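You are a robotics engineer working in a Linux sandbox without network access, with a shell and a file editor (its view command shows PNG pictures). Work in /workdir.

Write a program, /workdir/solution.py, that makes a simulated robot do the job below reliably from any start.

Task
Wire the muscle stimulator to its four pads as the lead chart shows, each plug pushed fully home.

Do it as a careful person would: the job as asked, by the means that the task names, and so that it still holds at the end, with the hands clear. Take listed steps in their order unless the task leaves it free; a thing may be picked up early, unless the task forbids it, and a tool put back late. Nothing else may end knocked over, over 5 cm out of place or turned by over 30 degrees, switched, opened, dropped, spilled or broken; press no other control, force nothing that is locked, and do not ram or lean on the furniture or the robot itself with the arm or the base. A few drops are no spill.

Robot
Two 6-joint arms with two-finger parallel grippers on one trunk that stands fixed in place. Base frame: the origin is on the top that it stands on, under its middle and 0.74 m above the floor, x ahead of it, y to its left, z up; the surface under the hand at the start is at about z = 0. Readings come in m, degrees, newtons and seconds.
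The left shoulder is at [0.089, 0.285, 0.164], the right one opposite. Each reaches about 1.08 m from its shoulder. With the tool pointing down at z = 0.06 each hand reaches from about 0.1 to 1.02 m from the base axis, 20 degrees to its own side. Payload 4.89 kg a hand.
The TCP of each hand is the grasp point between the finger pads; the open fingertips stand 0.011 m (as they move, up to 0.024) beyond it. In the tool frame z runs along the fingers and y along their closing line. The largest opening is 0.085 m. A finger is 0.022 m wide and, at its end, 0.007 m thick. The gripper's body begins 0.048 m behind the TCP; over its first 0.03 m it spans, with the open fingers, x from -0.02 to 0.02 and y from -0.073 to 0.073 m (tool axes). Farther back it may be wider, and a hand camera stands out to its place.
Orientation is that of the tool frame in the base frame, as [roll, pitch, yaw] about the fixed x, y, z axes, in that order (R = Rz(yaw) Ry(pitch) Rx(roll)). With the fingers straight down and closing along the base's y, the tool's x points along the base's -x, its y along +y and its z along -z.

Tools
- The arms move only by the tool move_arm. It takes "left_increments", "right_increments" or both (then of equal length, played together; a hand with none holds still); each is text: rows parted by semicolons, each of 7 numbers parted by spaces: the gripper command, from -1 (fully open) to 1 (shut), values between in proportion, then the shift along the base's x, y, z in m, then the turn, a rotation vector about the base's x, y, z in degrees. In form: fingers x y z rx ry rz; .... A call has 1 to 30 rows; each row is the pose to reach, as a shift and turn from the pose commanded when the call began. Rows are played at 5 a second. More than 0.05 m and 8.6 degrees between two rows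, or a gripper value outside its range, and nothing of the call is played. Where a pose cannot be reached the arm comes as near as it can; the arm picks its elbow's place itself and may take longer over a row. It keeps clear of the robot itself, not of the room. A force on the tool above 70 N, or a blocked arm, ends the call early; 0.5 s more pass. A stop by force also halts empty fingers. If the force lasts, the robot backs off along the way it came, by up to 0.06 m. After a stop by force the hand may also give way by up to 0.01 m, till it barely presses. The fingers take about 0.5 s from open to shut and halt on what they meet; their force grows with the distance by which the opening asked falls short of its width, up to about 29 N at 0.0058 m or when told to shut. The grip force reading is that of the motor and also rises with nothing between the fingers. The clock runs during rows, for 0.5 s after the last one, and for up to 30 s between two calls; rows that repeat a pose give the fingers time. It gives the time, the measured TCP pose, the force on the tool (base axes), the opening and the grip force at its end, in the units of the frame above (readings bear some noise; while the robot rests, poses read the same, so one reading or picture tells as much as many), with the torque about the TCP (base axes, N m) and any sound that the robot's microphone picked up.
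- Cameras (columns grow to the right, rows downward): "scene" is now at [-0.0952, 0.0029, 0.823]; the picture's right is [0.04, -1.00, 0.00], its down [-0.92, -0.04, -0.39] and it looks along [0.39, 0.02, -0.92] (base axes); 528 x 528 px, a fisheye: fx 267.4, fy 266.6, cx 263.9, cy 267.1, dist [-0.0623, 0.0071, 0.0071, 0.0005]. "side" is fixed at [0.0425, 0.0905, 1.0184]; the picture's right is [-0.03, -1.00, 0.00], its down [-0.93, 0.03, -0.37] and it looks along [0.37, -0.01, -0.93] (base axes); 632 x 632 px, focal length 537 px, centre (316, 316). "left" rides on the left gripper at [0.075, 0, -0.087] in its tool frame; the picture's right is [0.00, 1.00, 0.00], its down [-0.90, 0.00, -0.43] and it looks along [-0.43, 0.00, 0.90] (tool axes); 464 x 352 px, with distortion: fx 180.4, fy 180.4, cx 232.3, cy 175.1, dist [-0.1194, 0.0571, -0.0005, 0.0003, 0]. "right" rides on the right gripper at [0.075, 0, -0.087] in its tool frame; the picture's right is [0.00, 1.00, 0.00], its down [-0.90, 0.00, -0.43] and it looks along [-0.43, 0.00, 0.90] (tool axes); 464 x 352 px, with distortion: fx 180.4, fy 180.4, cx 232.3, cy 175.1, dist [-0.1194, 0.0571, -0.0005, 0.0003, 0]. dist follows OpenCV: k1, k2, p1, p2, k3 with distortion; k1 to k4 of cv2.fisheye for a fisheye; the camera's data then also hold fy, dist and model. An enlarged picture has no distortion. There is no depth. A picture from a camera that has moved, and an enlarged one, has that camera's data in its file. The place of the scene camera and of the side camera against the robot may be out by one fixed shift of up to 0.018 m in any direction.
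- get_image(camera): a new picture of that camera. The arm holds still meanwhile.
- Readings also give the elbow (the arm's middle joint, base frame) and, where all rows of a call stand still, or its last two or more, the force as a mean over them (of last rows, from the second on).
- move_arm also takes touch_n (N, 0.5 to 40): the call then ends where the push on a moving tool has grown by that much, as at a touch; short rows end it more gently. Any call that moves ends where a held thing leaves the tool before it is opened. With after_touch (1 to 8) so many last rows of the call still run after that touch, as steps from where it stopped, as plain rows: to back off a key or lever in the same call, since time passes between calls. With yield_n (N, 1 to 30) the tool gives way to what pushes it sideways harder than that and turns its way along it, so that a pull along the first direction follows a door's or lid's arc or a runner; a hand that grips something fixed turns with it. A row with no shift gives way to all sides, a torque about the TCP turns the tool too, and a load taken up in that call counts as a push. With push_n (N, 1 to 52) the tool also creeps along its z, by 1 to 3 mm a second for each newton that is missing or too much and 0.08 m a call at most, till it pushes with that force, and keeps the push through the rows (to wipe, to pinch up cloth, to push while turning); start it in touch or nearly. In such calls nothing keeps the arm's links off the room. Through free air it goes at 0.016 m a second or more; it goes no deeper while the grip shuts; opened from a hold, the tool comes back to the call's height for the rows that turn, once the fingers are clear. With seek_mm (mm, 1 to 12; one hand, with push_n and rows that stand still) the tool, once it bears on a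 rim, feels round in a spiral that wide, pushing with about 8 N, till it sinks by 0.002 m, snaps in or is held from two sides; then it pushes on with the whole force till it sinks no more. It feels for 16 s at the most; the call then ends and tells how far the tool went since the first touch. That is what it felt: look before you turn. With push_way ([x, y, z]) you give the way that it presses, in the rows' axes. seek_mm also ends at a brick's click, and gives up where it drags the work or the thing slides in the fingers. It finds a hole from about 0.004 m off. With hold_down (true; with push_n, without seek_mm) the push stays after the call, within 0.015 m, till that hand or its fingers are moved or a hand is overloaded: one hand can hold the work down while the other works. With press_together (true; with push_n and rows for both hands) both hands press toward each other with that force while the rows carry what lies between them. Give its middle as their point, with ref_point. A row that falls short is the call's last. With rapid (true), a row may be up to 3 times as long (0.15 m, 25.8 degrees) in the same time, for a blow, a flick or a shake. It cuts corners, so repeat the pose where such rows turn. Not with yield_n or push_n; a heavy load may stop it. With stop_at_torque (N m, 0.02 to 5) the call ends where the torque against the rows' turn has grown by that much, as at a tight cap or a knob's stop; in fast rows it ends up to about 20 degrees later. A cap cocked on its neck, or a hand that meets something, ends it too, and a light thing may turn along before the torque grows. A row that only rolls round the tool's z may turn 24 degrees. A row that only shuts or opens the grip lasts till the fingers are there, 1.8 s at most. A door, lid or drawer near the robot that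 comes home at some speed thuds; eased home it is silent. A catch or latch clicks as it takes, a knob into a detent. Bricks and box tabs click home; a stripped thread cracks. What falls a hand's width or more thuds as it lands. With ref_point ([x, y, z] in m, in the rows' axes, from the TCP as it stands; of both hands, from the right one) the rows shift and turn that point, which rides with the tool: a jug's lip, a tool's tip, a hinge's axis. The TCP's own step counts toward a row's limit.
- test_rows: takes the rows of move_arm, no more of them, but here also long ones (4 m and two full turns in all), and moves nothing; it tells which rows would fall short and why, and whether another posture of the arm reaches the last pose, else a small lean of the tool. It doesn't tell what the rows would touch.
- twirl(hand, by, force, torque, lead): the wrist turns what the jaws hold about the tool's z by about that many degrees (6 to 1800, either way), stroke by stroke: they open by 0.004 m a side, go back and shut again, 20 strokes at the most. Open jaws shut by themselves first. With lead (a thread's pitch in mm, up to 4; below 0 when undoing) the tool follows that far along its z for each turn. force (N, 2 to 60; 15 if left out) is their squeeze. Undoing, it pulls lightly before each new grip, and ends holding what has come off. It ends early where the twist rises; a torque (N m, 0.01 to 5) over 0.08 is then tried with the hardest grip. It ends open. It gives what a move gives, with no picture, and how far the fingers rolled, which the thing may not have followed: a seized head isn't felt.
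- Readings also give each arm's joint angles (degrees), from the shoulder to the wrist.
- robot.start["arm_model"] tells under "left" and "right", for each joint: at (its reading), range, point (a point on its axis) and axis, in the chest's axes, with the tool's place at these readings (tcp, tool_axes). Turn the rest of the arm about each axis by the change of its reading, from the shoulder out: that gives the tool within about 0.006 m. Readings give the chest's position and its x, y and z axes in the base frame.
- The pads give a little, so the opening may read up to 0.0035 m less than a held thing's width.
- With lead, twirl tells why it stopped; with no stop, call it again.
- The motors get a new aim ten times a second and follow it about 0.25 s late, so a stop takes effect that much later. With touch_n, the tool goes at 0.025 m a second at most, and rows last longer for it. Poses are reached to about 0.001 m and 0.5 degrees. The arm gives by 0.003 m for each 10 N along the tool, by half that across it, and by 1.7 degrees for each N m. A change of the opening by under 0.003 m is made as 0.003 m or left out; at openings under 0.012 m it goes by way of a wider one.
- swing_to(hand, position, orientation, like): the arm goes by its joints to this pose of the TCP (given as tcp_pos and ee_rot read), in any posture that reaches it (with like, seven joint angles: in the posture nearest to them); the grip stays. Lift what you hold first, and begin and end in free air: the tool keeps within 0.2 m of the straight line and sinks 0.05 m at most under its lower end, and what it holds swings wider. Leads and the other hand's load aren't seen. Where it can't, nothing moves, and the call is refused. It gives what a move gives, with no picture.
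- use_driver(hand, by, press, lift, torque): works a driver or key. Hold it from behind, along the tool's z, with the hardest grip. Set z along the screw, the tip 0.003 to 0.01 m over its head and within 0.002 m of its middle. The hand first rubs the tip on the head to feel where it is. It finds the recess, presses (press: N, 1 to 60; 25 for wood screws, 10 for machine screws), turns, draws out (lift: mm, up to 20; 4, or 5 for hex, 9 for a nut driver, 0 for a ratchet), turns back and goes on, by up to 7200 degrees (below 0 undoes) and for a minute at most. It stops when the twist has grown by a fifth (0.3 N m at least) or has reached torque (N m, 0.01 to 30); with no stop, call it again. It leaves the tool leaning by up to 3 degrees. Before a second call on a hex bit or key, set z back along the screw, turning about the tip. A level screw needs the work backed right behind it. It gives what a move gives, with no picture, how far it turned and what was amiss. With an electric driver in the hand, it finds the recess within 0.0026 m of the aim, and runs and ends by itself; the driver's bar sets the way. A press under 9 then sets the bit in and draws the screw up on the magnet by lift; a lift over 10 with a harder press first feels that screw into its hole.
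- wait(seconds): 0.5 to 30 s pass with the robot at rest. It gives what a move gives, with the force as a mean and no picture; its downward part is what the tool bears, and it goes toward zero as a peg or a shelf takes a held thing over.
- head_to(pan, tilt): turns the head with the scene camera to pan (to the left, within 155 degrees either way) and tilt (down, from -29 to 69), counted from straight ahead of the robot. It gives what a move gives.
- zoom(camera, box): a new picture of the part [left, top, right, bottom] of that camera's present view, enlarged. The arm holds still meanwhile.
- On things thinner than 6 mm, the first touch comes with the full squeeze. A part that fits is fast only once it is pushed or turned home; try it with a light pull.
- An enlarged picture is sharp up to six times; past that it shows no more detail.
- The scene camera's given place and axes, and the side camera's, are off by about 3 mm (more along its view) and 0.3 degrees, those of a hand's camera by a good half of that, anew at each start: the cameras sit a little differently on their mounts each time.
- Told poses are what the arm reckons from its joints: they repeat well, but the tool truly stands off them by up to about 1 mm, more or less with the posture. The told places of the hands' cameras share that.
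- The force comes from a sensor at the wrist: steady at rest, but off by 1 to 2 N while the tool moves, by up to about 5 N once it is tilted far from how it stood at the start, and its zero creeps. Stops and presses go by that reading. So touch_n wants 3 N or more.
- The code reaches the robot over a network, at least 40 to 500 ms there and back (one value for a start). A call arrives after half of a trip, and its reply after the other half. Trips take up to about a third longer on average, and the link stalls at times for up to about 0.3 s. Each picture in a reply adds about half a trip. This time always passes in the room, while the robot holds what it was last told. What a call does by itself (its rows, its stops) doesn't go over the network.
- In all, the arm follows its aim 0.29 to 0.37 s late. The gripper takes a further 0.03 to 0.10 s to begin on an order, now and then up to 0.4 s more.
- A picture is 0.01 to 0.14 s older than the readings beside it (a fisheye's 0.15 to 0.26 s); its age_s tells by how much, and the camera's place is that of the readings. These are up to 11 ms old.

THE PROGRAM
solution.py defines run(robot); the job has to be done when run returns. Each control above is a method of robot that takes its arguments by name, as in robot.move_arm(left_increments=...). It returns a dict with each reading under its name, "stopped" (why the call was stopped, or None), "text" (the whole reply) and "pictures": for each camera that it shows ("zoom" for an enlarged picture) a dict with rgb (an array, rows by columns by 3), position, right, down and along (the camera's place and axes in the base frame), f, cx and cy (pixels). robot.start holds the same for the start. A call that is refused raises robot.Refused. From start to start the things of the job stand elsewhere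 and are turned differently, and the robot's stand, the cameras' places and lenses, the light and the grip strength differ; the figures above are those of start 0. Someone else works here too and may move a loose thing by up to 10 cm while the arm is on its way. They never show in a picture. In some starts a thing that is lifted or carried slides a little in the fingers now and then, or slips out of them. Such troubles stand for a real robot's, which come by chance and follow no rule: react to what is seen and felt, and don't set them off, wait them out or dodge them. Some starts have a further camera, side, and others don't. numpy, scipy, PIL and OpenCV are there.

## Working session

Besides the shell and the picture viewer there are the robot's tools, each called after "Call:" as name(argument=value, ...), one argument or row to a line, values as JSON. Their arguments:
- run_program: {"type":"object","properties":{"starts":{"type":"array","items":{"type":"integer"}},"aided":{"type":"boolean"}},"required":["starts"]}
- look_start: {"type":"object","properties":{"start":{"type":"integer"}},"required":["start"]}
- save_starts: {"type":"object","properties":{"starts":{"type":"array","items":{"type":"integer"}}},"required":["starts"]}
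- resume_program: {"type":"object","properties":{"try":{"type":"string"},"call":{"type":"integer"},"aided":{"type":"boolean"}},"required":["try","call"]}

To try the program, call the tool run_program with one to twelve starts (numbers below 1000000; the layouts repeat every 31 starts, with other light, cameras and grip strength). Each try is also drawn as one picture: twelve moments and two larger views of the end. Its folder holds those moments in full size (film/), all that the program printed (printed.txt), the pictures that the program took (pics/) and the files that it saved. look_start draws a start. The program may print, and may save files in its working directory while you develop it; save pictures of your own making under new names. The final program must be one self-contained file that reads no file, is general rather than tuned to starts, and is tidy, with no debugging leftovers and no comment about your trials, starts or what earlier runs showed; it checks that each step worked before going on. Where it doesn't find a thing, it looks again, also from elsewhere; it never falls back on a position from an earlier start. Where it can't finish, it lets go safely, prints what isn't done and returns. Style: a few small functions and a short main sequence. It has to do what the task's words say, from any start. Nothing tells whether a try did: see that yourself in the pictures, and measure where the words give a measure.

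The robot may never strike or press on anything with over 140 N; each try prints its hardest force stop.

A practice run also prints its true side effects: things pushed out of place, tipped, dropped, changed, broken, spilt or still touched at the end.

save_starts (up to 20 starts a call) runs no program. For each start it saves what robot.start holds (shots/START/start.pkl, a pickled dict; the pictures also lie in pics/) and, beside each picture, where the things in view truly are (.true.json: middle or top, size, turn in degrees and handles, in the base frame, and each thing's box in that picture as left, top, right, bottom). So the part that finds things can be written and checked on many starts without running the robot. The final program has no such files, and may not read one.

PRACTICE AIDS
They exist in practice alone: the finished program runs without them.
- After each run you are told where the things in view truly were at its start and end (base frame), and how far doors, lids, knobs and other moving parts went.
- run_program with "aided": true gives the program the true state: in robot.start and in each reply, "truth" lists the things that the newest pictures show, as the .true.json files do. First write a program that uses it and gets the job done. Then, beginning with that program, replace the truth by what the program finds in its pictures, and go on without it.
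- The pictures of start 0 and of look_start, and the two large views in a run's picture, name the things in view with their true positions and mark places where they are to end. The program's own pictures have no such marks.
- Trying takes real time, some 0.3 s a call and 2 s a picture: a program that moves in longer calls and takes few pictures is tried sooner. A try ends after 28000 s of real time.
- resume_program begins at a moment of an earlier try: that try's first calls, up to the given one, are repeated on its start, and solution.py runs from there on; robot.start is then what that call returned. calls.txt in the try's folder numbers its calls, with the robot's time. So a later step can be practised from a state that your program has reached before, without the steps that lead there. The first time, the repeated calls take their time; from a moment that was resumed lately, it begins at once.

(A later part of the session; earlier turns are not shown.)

```bash
cd /workdir && cat src/p1_vision.py
```

```text
# ---------------------------------------------------------------- pictures

def project(pic, points):
    """Pixels of base-frame points; the slight distortion of a hand camera is left out."""
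    p = np.asarray(points) - pic['position']
    ray = np.stack([p @ pic['right'], p @ pic['down']], -1) / np.maximum(p @ pic['along'], 1e-4)[..., None]
    if pic.get('model') == 'fisheye':
        r = np.linalg.norm(ray, axis=-1, keepdims=True) + 1e-9
        ray *= np.arctan(r) * np.polyval([*pic['dist'][::-1], 1], np.arctan(r) ** 2) / r
    return ray * pic['f'] + [pic['cx'], pic['cy']]


def sample(image, pixels):
    return cv2.remap(np.float32(image), np.float32(pixels), None, cv2.INTER_LINEAR, borderMode=cv2.BORDER_REPLICATE)


def log_colours(pic):
    """The picture in logarithms, with its exposure and colour cast taken out."""
    rgb = np.float32(pic['rgb'])
    white = np.median(rgb[rgb.sum(-1) >= np.median(rgb.sum(-1))], 0)
    return np.log((rgb / (white + 1) + 0.08) / 1.08)


def top_view(pics, points):
    """The colours that the pictures show at a grid of points; neutral where none shows them."""
    total, weights = 0, 1e-6
    for pic in pics:
        pixels = project(pic, points)
        margin = np.minimum(pixels, np.array(pic['rgb'].shape[1::-1]) - 1 - pixels).min(-1, keepdims=True)
        weight = np.clip(margin / 25, 0, 1) * (pic['f'] / 500) ** 4
        total, weights = total + weight * sample(log_colours(pic), pixels), weights + weight
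    return np.float32(total / weights)


def tint(log, colour):
    """About 1 where the picture has this lead's colour, 0 where it is grey or of another colour."""
    red, green, blue = np.moveaxis(log, -1, 0)
    chroma = (red - green + 1.155j * (blue - (red + green) / 2)) * np.exp(-1j * np.radians(HUES[colour]))
    return np.float32(np.maximum(chroma.real - 2.5 * np.maximum(abs(chroma.imag) - 0.15 * chroma.real, 0), 0)
                      / CHROMA[colour])


def disc(diameter, step):
    return cv2.getStructuringElement(cv2.MORPH_ELLIPSE, (int(diameter / step) | 1,) * 2)


def contrast(log, step):
    """Local contrast, limited so that print under glare counts as much as any."""
    grey = cv2.GaussianBlur(log[..., 0], (0, 0), 0.001 / step)
    return np.tanh((grey - cv2.GaussianBlur(grey, (0, 0), 0.004 / step)) / 0.04)


def balanced(*zones):
    """A template from (zone, weight) pairs: the weighted sum of the image's means over the zones."""
    return sum(weight * zone / zone.sum() for zone, weight in zones)


def plug_template(u, v):
    half = BODY / 2
    return balanced((inside(u, v, (-half, half, -0.005, 0.005)), 0.8),
                    (inside(u, v, (-half - 0.016, -half, -0.002, 0.002)), 0.2),
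                    (inside(u, abs(v), (-half, half, 0.007, 0.011)), -0.5),
                    (inside(u, abs(v), (-half - 0.01, -half - 0.001, 0.0045, 0.008)), -0.25),
                    (inside(u, v, (half + 0.001, half + 0.009, -0.006, 0.006)), -0.5))


def cord_template(u, v):
    return balanced((inside(u, v, (-0.01, 0.01, -0.0014, 0.0014)), 1),
                    (inside(u, abs(v), (-0.012, 0.012, 0.004, 0.009)), -2.5))


def board_template(u, v):
    r = np.hypot(abs(u) - PADS[0, 0], abs(v) - PADS[0, 1]) - DISC_RADIUS
    return balanced(((r > 0) & (r < 0.006), 0.5), ((r < 0) & (r > -0.006), -0.5))


def case_template(u, v):
    def rim(box, near, far):
        grow = np.array([-1, 1, -1, 1])
        return inside(u, v, box + far * grow) & ~inside(u, v, box + near * grow)
    return sum(balanced((rim(box, -0.004, 0), weight), (rim(box, 0, 0.004), -weight))
               for box, weight in ((CASE, 0.15), (LABEL, -0.2), (DISPLAY, 0.15)))


def match(image, step, template, reach, yaws, slant=(0, 0)):
    """For each pixel, the best score of the template over these turns, and that turn.

    A round thing looks wider from the side; slant is how far the line of sight runs for each metre that it falls.
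    """
    offsets, scores = grid([-round(reach / step) * step] * 2, [round(reach / step) * step] * 2, step), []
    for yaw in yaws:
        along, across = turn(UP, yaw)[:2, :2].T
        kernel = template(offsets @ along, offsets @ across / np.hypot(1, across @ slant))
        scores.append(cv2.filter2D(np.float32(image), -1, np.float32(kernel), borderType=cv2.BORDER_CONSTANT))
    return np.max(scores, 0), np.asarray(yaws)[np.argmax(scores, 0)]


def peaks(score, yaw, xy, least, apart):
    """Poses (x, y, 0, yaw) at the score's peaks, the best first."""
    score, found = score.copy(), []
    while score.max() > least:
        best = np.unravel_index(score.argmax(), score.shape)
        found.append(np.array([*xy[best], 0, yaw[best]]))
        score[np.linalg.norm(xy - xy[best], axis=-1) < apart] = 0
    return found


def find_flat(pics, end, low, high, yaws, least):
    """Pose of the thing that takes this end of the leads, within a rectangle, or None."""
    template, z = (board_template, BOARD_TOP) if end == 'pad' else (case_template, CASE_TOP)
    step = 0.002
    xy = grid(np.subtract(low, 0.1), np.add(high, 0.1), step)
    score, yaw = match(contrast(top_view(pics, at_height(xy, z)), step), step, template, 0.11, yaws)
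    DEBUG.append((end, round(score.max(), 2)))
    return next(iter(peaks(score, yaw, xy, least, 9)), None)


def lead_mask(log, colour, step):
    """Soft mask of a colour, cut at half of its local strength so that shade and blur do not matter."""
    strength = cv2.morphologyEx(tint(log, colour), cv2.MORPH_CLOSE, disc(0.003, step))
    nearby = cv2.dilate(strength, disc(0.009, step))
    mask = np.clip((strength / np.maximum(nearby, 0.45) - 0.35) / 0.3, 0, 1) * (nearby > 0.38)
    bulky = cv2.morphologyEx(np.uint8(strength > 0.25), cv2.MORPH_OPEN, disc(0.032, step))
    return mask * (1 - cv2.dilate(bulky, disc(0.012, step)))


def find_plugs(mask, xy, step, yaws, slant=(0, 0)):
    """Poses of the plugs that lie in a mask: the middle of the body, and the way the pin points."""
    thick = cv2.morphologyEx(mask, cv2.MORPH_OPEN, disc(0.007 * np.hypot(1, np.hypot(*slant)), step))
    score, yaw = match((mask + thick) / 2, step, plug_template, 0.033, yaws, slant)
    return peaks(score * (score == cv2.dilate(score, disc(0.02, step))), yaw, xy, 0.6, 0.01)


def find_cord(mask, xy, step, yaws, apart):
    """Poses along a cord, wherever it runs with none of its own colour close by."""
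    score, yaw = match(mask, step, cord_template, 0.016, yaws)
    return peaks(score, yaw, xy, 0.4, apart)


# ---------------------------------------------------------------- reading

def read_letters(patches):
    """The letters A to D, one in each of four grey patches."""
    models = [np.float32([list(row) for row in rows.split()]) for rows in GLYPHS.values()]
    likeness = np.zeros((4, 4))
    for row, patch in zip(likeness, patches):
        parts, _ = ndimage.label(patch < np.mean(np.percentile(patch, [8, 92])))
        sizes = np.bincount(parts.ravel(), minlength=2)[1:]
        if sizes.max():
            letter = parts == sizes.argmax() + 1
            letter = cv2.resize(np.float32(letter[ndimage.find_objects(np.uint8(letter))[0]]), (5, 7),
                                interpolation=cv2.INTER_AREA)
            row[:] = [1 - abs(letter - model).mean() for model in models]
    rows, order = linear_sum_assignment(-likeness)
    DEBUG.append(likeness.round(2))
    if np.sort(likeness[rows, order])[1] < 0.7:
        raise Trouble('the letters are not legible')
    return [list(GLYPHS)[k] for k in order]


def find_bars(pic):
    """The chart's coloured bars from the top down, each as (colour, left end, right end) in pixels."""
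    log, choices = log_colours(pic), []
    for colour in HUES:
        parts, _ = ndimage.label(tint(log, colour) > 0.4)
        choices.append([])
        for part in np.flatnonzero(np.bincount(parts.ravel())[1:] > 100) + 1:
            pixels = np.argwhere(parts == part)[:, ::-1]
            middle = pixels.mean(0)
            _, spread, (way, _) = np.linalg.svd(pixels - middle, full_matrices=False)
            if spread[1] < 0.12 * spread[0] and abs(way[0]) > 0.6:
                along = (pixels - middle) @ way * np.sign(way[0])
                choices[-1].append((colour, *(middle + way * np.sign(way[0]) * t for t in (along.min(), along.max()))))
    for bars in product(*choices):
        left, right = np.array([bar[1:] for bar in bars]).swapaxes(0, 1)
        length = np.linalg.norm(right - left, axis=1).mean()
        if np.ptp(right - left, axis=0).max() < 0.25 * length and np.ptp(left, axis=0).max() < 0.8 * length:
            return sorted(bars, key=lambda bar: bar[2][1])
    raise Trouble('the lead chart is not in view')


def chart_sheet(bars):
    """The map from (share of a bar's length, line) on the chart to pixels."""
    ends = [(side, row) for row in range(4) for side in (0, 1)]
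    return cv2.findHomography(np.float32(ends), np.float32([end for bar in bars for end in bar[1:]]))[0]


def read_chart(pic):
    """(colour, pad letter) for the outputs 1 to 4."""
    bars = find_bars(pic)
    sheet = chart_sheet(bars)
    spots = np.stack(np.meshgrid(np.linspace(1.03, 1.21, 36), np.linspace(-0.5, 0.5, 48)), -1)
    grey = log_colours(pic).max(-1)
    letters = read_letters([sample(grey, cv2.perspectiveTransform(spots + [0, row], sheet)) for row in range(4)])
    return [(bar[0], letter) for bar, letter in zip(bars, letters)]


def read_pads(pic, board):
    """The letter beside each of the board's pads."""
    spots = -grid((-0.02, -0.013), (0.02, 0.013), 0.0005)
    return read_letters([top_view([pic], placed(board, at_height(spots + [u, 2.03 * v], BOARD_TOP))).max(-1)
                         for u, v, _ in PADS])


# ---------------------------------------------------------------- fitting outlines

def fit_edges(pic, image, outline, guess, spread, reaches, least):
    """Adjust the parameters of an outline till it lies on the image's edges; also gives the share that does.

    outline(p) gives points on the edges, and for each a step toward the side where the image is higher.
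    """
    p, image = np.array(guess, float), cv2.GaussianBlur(np.float32(image), (0, 0), 0.8)
    for reach in reaches:
        points, uphill = outline(p)
        pixels = project(pic, points)
        along = project(pic, points + 1e-4 * uphill[:, 1]) - pixels
        normal = unit(along[:, ::-1] * [1, -1])
        normal *= np.sign(((project(pic, points + 1e-4 * uphill[:, 0]) - pixels) * normal).sum(1))[:, None]
        offsets = np.arange(-reach - 1, reach + 1.1, 0.25)
        profile = sample(image, pixels[:, None] + offsets[:, None] * normal[:, None])
        slope, offsets = (profile[:, 8:] - profile[:, :-8]) / 2, offsets[4:-4]
        steep = slope.max(1, keepdims=True)
        weight = np.maximum(slope - 0.6 * steep, 0) * (abs(offsets - offsets[slope.argmax(1), None]) < 3) + 1e-12
        edge = (weight * offsets).sum(1) / weight.sum(1)
        shown = ((pixels > 3) & (pixels < np.array(image.shape[::-1]) - 4)).all(1)
        used = shown & (steep[:, 0] > least) & (abs(edge) < reach - 0.5)

        def misses(q):
            return (((project(pic, outline(q)[0]) - pixels) * normal).sum(1) - edge)[used] / max(reach / 6, 0.5)

        def costs(q):
            miss = misses(q)
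            return np.r_[np.sign(miss) * np.sqrt(np.log1p(miss ** 2)), (q - guess) / spread]
        p = least_squares(costs, p, x_scale=spread, xtol=1e-4, ftol=1e-4).x
    return p, (abs(misses(p)) < 2).sum() / max(shown.sum(), 40)


def ring(middle, radius, count):
    """A level circle's points, with the outward and the running direction at each."""
    out = np.array([heading(a) for a in np.linspace(0, 360, count, endpoint=False)])
    return middle + radius * out, np.stack([out, np.cross(UP, out)], 1)


def frame_edges(box, z, sign):
    """A level rectangle's points, with the outward (or inward) and the running direction at each."""
    corners = np.array([[box[0], box[2], z], [box[1], box[2], z], [box[1], box[3], z], [box[0], box[3], z]])
    sides = [(np.linspace(a, b, 24)[2:-2], unit(b - a)) for a, b in zip(corners, np.roll(corners, -1, 0))]
    return (np.vstack([points for points, _ in sides]),
            np.vstack([np.tile([sign * np.cross(way, UP), way], (20, 1, 1)) for _, way in sides]))


def joined(parts):
    return tuple(np.concatenate(part) for part in zip(*parts))


def flat_edges(end, eye):
    """The sharp edges of the board or the stimulator seen from a point, all in its own frame."""
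    if end == 'output':
        return joined([frame_edges(LABEL, CASE_TOP, 1), frame_edges(DISPLAY, CASE_TOP, -1)])
    points, steps = joined([ring([*pad[:2], DISC_TOP], DISC_RADIUS, 40) for pad in PADS])
    points[((eye - points) * steps[:, 0]).sum(1) > 0, 2] = BOARD_TOP
    return joined([(points, steps)] + [ring(pad, HOLE_RADIUS, 16) for pad in PADS])


def fit_flat(pic, end, pose):
    """Exact pose (x, y, z, yaw, roll, pitch) of the board or the stimulator in a picture."""
    points, steps = flat_edges(end, (pic['position'] - pose[:3]) @ turn(UP, pose[3]))
    fitted, share = fit_edges(pic, np.exp(log_colours(pic)[..., 0]), lambda p: (placed(p, points), steps @ tilted(p).T),
                              np.r_[pose[:4], 0, 0], np.array([0.01, 0.01, 0.003, 5, 0.3, 0.3]), (12, 6, 3, 3), 0.01)
    DEBUG.append(('flat', round(share, 2), fitted))
    if share < 0.3:
        raise Trouble(f'the {THINGS[end]} is not where it should be')
    return fitted


def plug_axes(axis, toward):
    """Columns: the way of the pin, the side, and the way across that lies nearest to the given one."""
    side = unit(np.cross(toward, axis))
    return np.c_[axis, side, np.cross(axis, side)]


def plug_edges(eye, middle, axis, swell):
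    """The outline of a plug seen from a point: the sides of its body and its sleeve, and the body's rims."""
    _, side, facing = plug_axes(axis, eye - middle).T
    profile = np.vstack([np.linspace((BODY / 2 - 0.001, PLUG_RADIUS), (0.002 - BODY / 2, PLUG_RADIUS), 16),
                         np.linspace((-BODY / 2, SLEEVE_RADII[0]), (-BODY / 2 - SLEEVE, SLEEVE_RADII[1]), 12)[5:-1]])
    along, radius, parts = profile[:, :1], profile[:, 1:], []
    grazing = radius / ((eye - middle) @ facing)
    for hand in (side, -side):
        out = grazing * facing + np.sqrt(1 - grazing ** 2) * hand
        parts.append((middle + along * axis + (radius + swell) * out, [[-normal, axis] for normal in out]))
        for way, fillet, angles in ((axis, 0, range(26, 66, 3)), (-axis, FILLET, range(52, 74, 2))):
            half = -facing if (eye - middle) @ way > BODY / 2 else facing
            cos, sin = np.cos(np.radians(angles))[:, None], np.sin(np.radians(angles))[:, None]
            core = middle + (BODY / 2 - fillet) * way + (PLUG_RADIUS - fillet) * (cos * half + sin * hand)
            normal = unit(np.cross(cos * hand - sin * half, eye - core))
            normal *= np.sign(normal @ way)[:, None]
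            parts.append((core + (fillet + swell) * normal, np.stack([-normal, cos * hand - sin * half], 1)))
    return joined(parts)


def chroma(pic, colour):
    """How much of this colour the picture has, in a measure that blur leaves edges in place in."""
    red, green, blue = np.moveaxis(np.exp(log_colours(pic)), -1, 0)
    amount = ((red - green + 1.155j * (blue - (red + green) / 2)) * np.exp(-1j * np.radians(HUES[colour]))).real
    return amount / np.percentile(amount, 98)


def fit_plug(pic, colour, middle, axis, spread):
    """Exact middle and axis of a plug; spread is how far it may be off: along, aside, in depth, pitch and heading."""
    axes = plug_axes(axis, pic['position'] - middle)

    def pose(p):
        return middle + axes @ p[:3], turn(axes[:, 1:] @ p[3:5], 1) @ axis
    fitted, share = fit_edges(pic, chroma(pic, colour), lambda p: plug_edges(pic['position'], *pose(p), p[5]),
                              np.zeros(6), np.r_[spread, 0.0001], (24, 10, 4, 3), 0.02)
    DEBUG.append(('plug', round(float(share), 2), fitted * [1e3, 1e3, 1e3, 1, 1, 1e3]))
    if share < 0.35:
        raise Trouble(f'the {colour} plug is not where it should be')
    return pose(fitted)


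def seat_gap(pic, colour, hole, way):
    """How far the plug in a hole stands out from home, or None if no plug of this colour is seen there."""
    _, side, facing = plug_axes(way, pic['position'] - hole).T
    step, flank = 0.00025, 0.0046
    out = np.arange(-0.03, 0.07, step)
    lines = hole - out[:, None] * way + np.array([[-flank], [flank]])[..., None] * side
    log = sample(log_colours(pic), project(pic, lines))
    hidden = np.clip(np.max([tint(log, other) for other in HUES if other != colour], 0) / 0.3 - 0.5, 0, 1)
    seen = 1.02 - ndimage.maximum_filter1d(hidden, 9)
    flanks, seen = (np.clip(tint(log, colour) / 0.6, 0, 1) * seen).sum(0), seen.sum(0)
    slant = abs((pic['position'] - hole) @ way / ((pic['position'] - hole) @ facing))
    half, gaps = BODY / 2 + slant * np.sqrt(PLUG_RADIUS ** 2 - flank ** 2), np.arange(-0.003, PIN, step)
    beyond = abs(out - BODY / 2 - gaps[:, None]) - half
    zones = (beyond < 0, 0.5), (abs(beyond + 0.002) < 0.002, 0.5), (abs(beyond - 0.002) < 0.002, -1)
    scores = sum(weight * (zone @ flanks) / (zone @ seen) for zone, weight in zones)
    DEBUG.append(('seat', colour, round(float(scores.max()), 2), round(float(gaps[scores.argmax()] * 1e3), 1), round(float(scores[gaps < 0.0012].max()), 2)))
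    best = np.argmax(scores + 0.13 * (gaps < HOME - 0.0007))
    return gaps[best] if scores.max() > 0.33 + 14 * max(gaps[best], 0) else None


def cord_beside(pic, middle, axis, colours, sides):
    """Whether a cord of one of these colours runs beside a lying lead, between these distances from it."""
    step = 0.0003
    u, v = np.moveaxis(grid((-0.02, -sides[1]), (0.02, sides[1]), step), -1, 0)
    view = top_view([pic], middle + u[..., None] * unit(axis * [1, 1, 0]) + v[..., None] * unit(np.cross(UP, axis)))
    return ((np.max([tint(view, colour) for colour in colours], 0) > 0.4) & (abs(v) >= sides[0])).sum() * step ** 2 > 1.2e-5


def finger_middle(pic, pose, opening):
    """Where along the tool's y, close to the TCP, the picture shows the middle between the two pads."""
    step, reach = 0.00005, 0.0008
    y, z = np.meshgrid(np.arange(-1, 1 + 1e-6, step / (opening / 2 + 0.009 + reach)) * (opening / 2 + 0.009 + reach),
                       np.linspace(-0.008, 0.018, 27))
    faces = sample(log_colours(pic).mean(-1), project(pic, pose[0] + np.dstack([0 * y + PAD_HALF, y, z]) @ pose[1].T))
    edges = np.sqrt(abs(ndimage.gaussian_filter1d(faces.mean(0), 3, order=1)))
    edges -= ndimage.gaussian_filter1d(edges, 20)
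    shifts = np.arange(-round(reach / step), round(reach / step) + 1)
    pad = np.arange(round((opening / 2 - 0.0003) / step), round((opening / 2 + 0.0085) / step))
    middles = len(edges) // 2 + shifts[:, None]
    return shifts[(edges[middles + pad] * edges[middles - pad]).sum(1).argmax()] * step


DEBUG = []
```

```bash
cd /workdir && cat sv.py tv.py | head -120; cat wk.sh seg.sh; ls; ./wk.sh 035_start12
```

```text
# sv.py run item... : top views of the surveys before these work items
from tv1 import *
import re
def state(run,k):
    L=open(f'runs/{run}/log.txt').read().split('\n'); W=[i for i,l in enumerate(L) if "'work'" in l]+[len(L)-1]; i=W[k-1]
    Zs=[(j,int(re.search(r' z(\d+)',L[j]).group(1))) for j in range(i) if 'look<look_over<survey' in L[j]][-3:]
    if "'state'" in L[i-1] or i==len(L)-1 and any("'state'" in l for l in L):
        return scene_of(run,Zs[0][1],eval(L[i-1].strip())[1] if "'state'" in L[i-1] else {c:['pad','output'] for c in HUES})
    seated={}; end=None; fl=0
    for l in L[Zs[0][0]:i]:
        if "('flat'" in l:
            y=eval(re.search(r'array\((\[.*\])\)',l).group(1)); end=y
        m=re.search(r"'seat', '(\w+)', ([-\d.]+)",l)
        if m and float(m.group(2))>0.4: seated.setdefault(m.group(1),[]).append(end)
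    sc,pics=scene_of(run,Zs[0][1])
    seated={c:['pad' if abs(y[1]-sc.poses['pad'][1])<0.05 else 'output' for y in v] for c,v in seated.items()}
    return scene_of(run,Zs[0][1],seated)
if __name__=='__main__':
    ims=[]; run=sys.argv[1]
    for a in sys.argv[2:]:
        if ':' in a: run,a=a.split(':')
        sc,pics=state(run,int(a)); im=draw(sc,pics)[20:,70:680].copy(); cv2.putText(im,f'{run} {a}',(3,14),0,0.5,(255,255,0),1); ims.append(im)
    show(ims,2 if len(ims)<7 else 3)
import pickle,time,glob
exec(''.join(open(f).read() for f in sorted(glob.glob('src/p[0-8]*.py'))))
np.set_printoptions(precision=1,suppress=True,linewidth=200)
def P(run,n): return pickle.load(open(f'runs/{run}/{n}.pkl','rb'))
def survey_data(i):
    D=[P(f'012_start{i}',f's{k}') for k in (0,1,2,3)]; T={}
    for d in D:
        for t in d['truth']: T[(t['name'],tuple(t['centre']))]=t
    return [d['pic'] for d in D[1:]],list(T.values())
def show(ims,cols,name='v/m.png'):
    ims=[np.uint8(np.clip(i,0,255)) for i in ims]; ims=[np.dstack([i]*3) if i.ndim==2 else i for i in ims]
    H=max(i.shape[0] for i in ims);W=max(i.shape[1] for i in ims)
    ims=[cv2.copyMakeBorder(i,0,H-i.shape[0]+2,0,W-i.shape[1]+2,0) for i in ims]
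    while len(ims)%cols: ims.append(ims[0]*0)
    cv2.imwrite(name,np.vstack([np.hstack(ims[i:i+cols]) for i in range(0,len(ims),cols)])[...,::-1])
def vis(V): return np.exp(V)*150-12
def Z(run,n): return P(run,f'z{n:03d}')
def scene_of(run,n,seated={}):
    from tv1 import FakeHead,mkleads
    leads=mkleads()
    for l in leads: l.seated={e:None for e in seated.get(l.colour,())}; l.snapped=set(l.seated)
    chart=[z for z in (Z(run,k) for k in range(1,6)) if z['who'].startswith('look<look_at_chart')][-1]['pic']
    import re
    m=re.search(r"'shift', array\(\[(.*?)\]",open(f'runs/{run}/log.txt').read()); sh=np.array(eval('['+m.group(1)+']')) if m else 0
    pics=[dict(p,position=p['position']+sh) for p in (Z(run,n+k)['pic'] for k in range(3))]; chart=dict(chart,position=chart['position']+sh)
    return survey(FakeHead(pics,chart),fake_arms(),leads),pics
def gaps(scene,hand,pose):
    q=inverse(hand,pose)
    if q is None: return None
    (_, links, base), tool = forward(hand, q), hand_balls(pose); balls = np.vstack([tool, links])
    g=[scene.wall - 0.005 - (balls[:, 1] + balls[:, 3]).max(), np.subtract(*np.vstack([tool[~FINGER_BALLS], links])[:, 2:].T).min() + 0.01]
    for tree, top in scene.obstacles: g.append((np.hypot(tree.query(balls[:, :2])[0], np.maximum(balls[:, 2] - top, 0)) - balls[:, 3]).min())
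    for ours, theirs, kept in ((balls[:len(tool) + 6], base, 0.036), (tool, links[-9:], 0.03),(tool, links[8:14], 0.03), (balls, scene.arms[OTHER[hand]].balls, 0.028),(balls,POST_BALLS,0)):
        g.append((cdist(ours[:, :3], theirs[:, :3]) - ours[:, 3:] - theirs[:, 3]).min() - kept)
    return np.round(q).astype(int).tolist(),np.round(np.array(g)*1e3).astype(int).tolist()
def tcp(z,h='right'): return np.array(z['read'][h+'_tcp_pos']),Rotation.from_euler('xyz',z['read'][h+'_ee_rot'],degrees=True).as_matrix()

class FakeArm(Arm):
    def __init__(s,hand): s.hand=hand; s.heard=''; s.taken_at=s.anchor=None; s.bracing=False; s.width=0.012; s.opening=GAPE; s.force=np.zeros(3); s.rows=0; s.set(forward(hand,PARK)[0])
    def set(s,pose): s.pose=s.told=pose; s.q=inverse(s.hand,pose); s.balls=arm_balls(s.hand,s.q)
    def play(s,poses,**o):
        s.rows+=len(poses); s.set(poses[-1]); s.force=np.array([0,0,o.get('push_n',0.)]); return True
def fake_arms(): return {h:FakeArm(h) for h in MIRROR}
check_seats=lambda *a: None
#!/bin/bash
for r in "$@"; do echo == $r; grep -E "^##|'work'" runs/$r/log.txt | sed -E "s/array//g; s/np.float64//g; s/ +/ /g; s/'//g" | awk '/work/{n++; printf "%d", n} {print}' | cut -c1-130; done
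#!/bin/bash
# seg.sh run k [k2] : log of the k-th work item
a=$(grep -n "'work'" runs/$1/log.txt | sed -n "$2p" | cut -d: -f1); k2=${3:-$2}; b=$(grep -n "'work'" runs/$1/log.txt | sed -n "$((k2+1))p" | cut -d: -f1)
sed -n "$a,$((${b:-99999}-1))p" runs/$1/log.txt | grep -v -E "look_over|^    \('(pad|output)', np|'gap'.*\(0.0\)" | sed -E "s/<take_step//; s/<run//g; s/array//g; s/np.float64//g; s/the commanded pose.*//; s/\['hardest[^]]*\]//; s/ +/ /g" | cut -c1-${W:-200}
__pycache__
br.py
build.sh
cal.py
cal2.py
cb.py
cb2.py
devlib.py
devtail.py
dp.py
e2.py
e3.py
e4.py
e5.py
e6.py
ed.py
fitc.py
fz.py
held.py
hp.py
hw.py
hw2.py
hw_028_start1.pkl
hw_030_start3.pkl
ko.py
ko2.py
ko3.py
ko4.py
ko5.py
lay.pkl
lg.sh
meas.py
mm.py
mont.py
pics
pl.py
plan.py
pm.py
pm2.py
q.py
reach.py
rect.py
runs
seat.py
seat2.py
seg.py
seg.sh
shots
sl.py
solution.py
sq.py
src
src_021
src_022
src_023
src_028
src_030
src_033
src_034
src_035
st.py
st1.py
st2.py
st3.py
st4.py
st5.py
start0
sv.py
sw.py
sw2.py
t1.py
t10.py
t11.py
t12.py
t13.py
t2.py
t3.py
t4.py
t5.py
t6.py
t7.py
t8.py
t9.py
tab.py
tb.py
tm.py
tv.py
tv1.py
v
vz.py
wk.sh
zz.py
== 035_start12
1 (work, red, [pad, output], plug_in, ([ 0.1845, 0.0505, 0. , 180. ]), (pad, right, 42))
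2 (work, red, [output], plug_in, ([ 0.18 , 0.0085, 0. , 220. ]), (output, left, 7))
## red lead: the red plug is not where it should be
3 (work, red, [output], plug_in, ([ 0.183, 0.007, 0. , 220. ]), (output, left, -5))
4 (work, green, [pad, output], move_lead, ([ 0.4815, 0.622 , 0. , 60. ]), )
5 (work, green, [pad, output], plug_in, ([ 0.147 , 0.2245, 0. , 110. ]), (pad, left, 48))
## green lead: the green plug is not where it should be
6 (work, green, [pad, output], plug_in, ([ 0.144, 0.223, 0. , 110. ]), (pad, left, 42))
7 (work, green, [output], move_lead, ([ 0.228 , 0.1975, 0. , 120. ]), )
8 (work, green, [output], plug_in, ([ 0.1635, 0.1285, 0. , 200. ]), (output, right, 7))
9 (work, blue, [pad, output], move_lead, ([ 0.603, -0.023, 0. , 90. ]), )
10 (work, blue, [pad, output], plug_in, ([ 0.1725, 0.0445, 0. , 180. ]), (pad, left, 48))
## blue lead: something lies in the way of the fingers
11 (work, blue, [pad, output], plug_in, ([ 0.177 , 0.0145, 0. , 180. ]), (pad, right, 42))
## blue lead: something lies in the way of the fingers
12 (work, blue, [pad, output], plug_in, ([ 0.174 , 0.0445, 0. , 180. ]), (pad, left, 55))
## blue lead: something lies in the way of the fingers
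13 (work, blue, [pad, output], plug_in, ([ 0.177, 0.013, 0. , 180. ]), (pad, left, 42))
14 (work, blue, [output], move_lead, ([0.219 , 0.0505, 0. , 0. ]), )
15 (work, yellow, [pad, output], move_lead, ([ 0.486, 0.793, 0. , 30. ]), )
16 (work, yellow, [pad, output], plug_in, ([ 0.1515, 0.049 , 0. , 160. ]), (pad, left, 48))
17 (work, yellow, [output], move_lead, ([ 0.2025, 0.004 , 0. , 190. ]), )
18 (work, yellow, [output], plug_in, ([ 0.153 , -0.0905, 0. , 240. ]), (output, left, -12))
19 (work, blue, [output], plug_in, ([ 0.1845, -0.0275, 0. , 200. ]), (output, left, -5))
20 (work, blue, [output], push_again, ([0.3122, 0.4788, 0.036 ]), )
21 (work, blue, [output], push_again, ([0.3142, 0.4808, 0.036 ]), )
22 (work, blue, [output], push_again, ([0.3162, 0.4808, 0.036 ]), )
23 (work, blue, [output], push_again, ([0.3216, 0.4856, 0.036 ]), )
## blue lead: there is no room to move it
24## no lead can be worked on
25 (work, blue, [output], move_lead, ([ 0.282, 0.499, 0. , 90. ]), )
## blue lead: the blue lead is not where it was
26 (work, blue, [output], move_lead, ([ 0.282, 0.499, 0. , 90. ]), )
## blue lead: the blue lead is not where it was
27 (work, blue, [output], move_lead, ([ 0.282, 0.499, 0. , 90. ]), )
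## blue lead: the blue lead is not where it was
28 (work, blue, [output], move_lead, ([ 0.282, 0.499, 0. , 90. ]), )
## blue lead: the blue lead is not where it was
29 (work, blue, [output], move_lead, ([ 0.282 , 0.5005, 0. , 90. ]), )
## blue lead: the blue lead is not where it was
30 (work, blue, [output], move_lead, ([ 0.282, 0.499, 0. , 90. ]), )
```

```bash
cd /workdir && python sv.py 035_start12 4 10 19 20 && W=150 ./seg.sh 035_start12 18 | tail -8 && W=150 ./seg.sh 035_start12 19 | head -8
```

```text
399 t799 let_go<push_home<plug_in l [0.2925 0.4273 0.1756] [180, 12, 2] F [1.2, 0.2, -1.0] w 0.0264 0.1 oF [7.6, 1.5, 38.2] 
400 t800 ease_off<withdraw r [0.3861 0.3591 0.1053] [173, 34, -92] F [2.2, 1.1, 0.6] w 0.0128 0.1 row 3 (right hand): the held thing left the tool; 
401 t801 ease_off<withdraw r [0.3924 0.3249 0.1543] [173, 34, -92] F [2.0, 1.4, 1.0] w 0.0128 0.0 
402 t806 travel<park<withdraw r [ 0.095 -0.0233 0.6293] [175, 8, -111] F [0.8, 0.8, 0.8] w 0.0128 0.0 
403 t809 travel<park<withdraw r [-0.0399 -0.2135 0.6718] [-180, 0, -100] F [-0.1, -0.4, 1.2] w 0.0128 0.1 
404 t814 travel<park<withdraw l [0.2495 0.1967 0.4585] [174, 1, -129] F [0.5, -0.3, 0.0] w 0.0264 0.1 
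405 t818 travel<park<withdraw l [-0.04 0.2137 0.6726] [180, 0, 100] F [0.8, -0.8, 0.3] w 0.0264 0.0 
 ('state', {'red': ['pad', 'output'], 'blue': ['pad'], 'yellow': ['pad', 'output'], 'green': ['pad', 'output']})
 ('work', 'blue', ['output'], 'plug_in', ([ 0.1845, -0.0275, 0. , 200. ]), ('output', 'left', -5))
409 t827 travel<pick_plug<plug_in l [ 0.1831 -0.0276 0.1149] [-180, 5, -160] F [0.2, -1.0, 0.5] w 0.0264 0.1 
410 z135 look<sight<pick_plug left real 1030
411 t829 come_down<pick_plug<plug_in l [ 0.1913 -0.0317 0.047 ] [-180, 5, -160] F [-0.4, 0.0, 0.4] w 0.0264 0.0 
412 t831 come_down<pick_plug<plug_in l [ 0.1924 -0.0312 0.0252] [-180, 5, -160] F [0.4, -0.4, 0.5] w 0.0264 0.1 
413 z136 look<pick_plug<plug_in left real 1033
 ('plug', 0.96, ([-0.7803, 0.0626, -2.5115, -0.8597, -0.3339, -0.0874]))
 ('hold', ([ 0.0074, -0. , 0.0212]), ([ 0.9945, 0. , -0.1048]))
```

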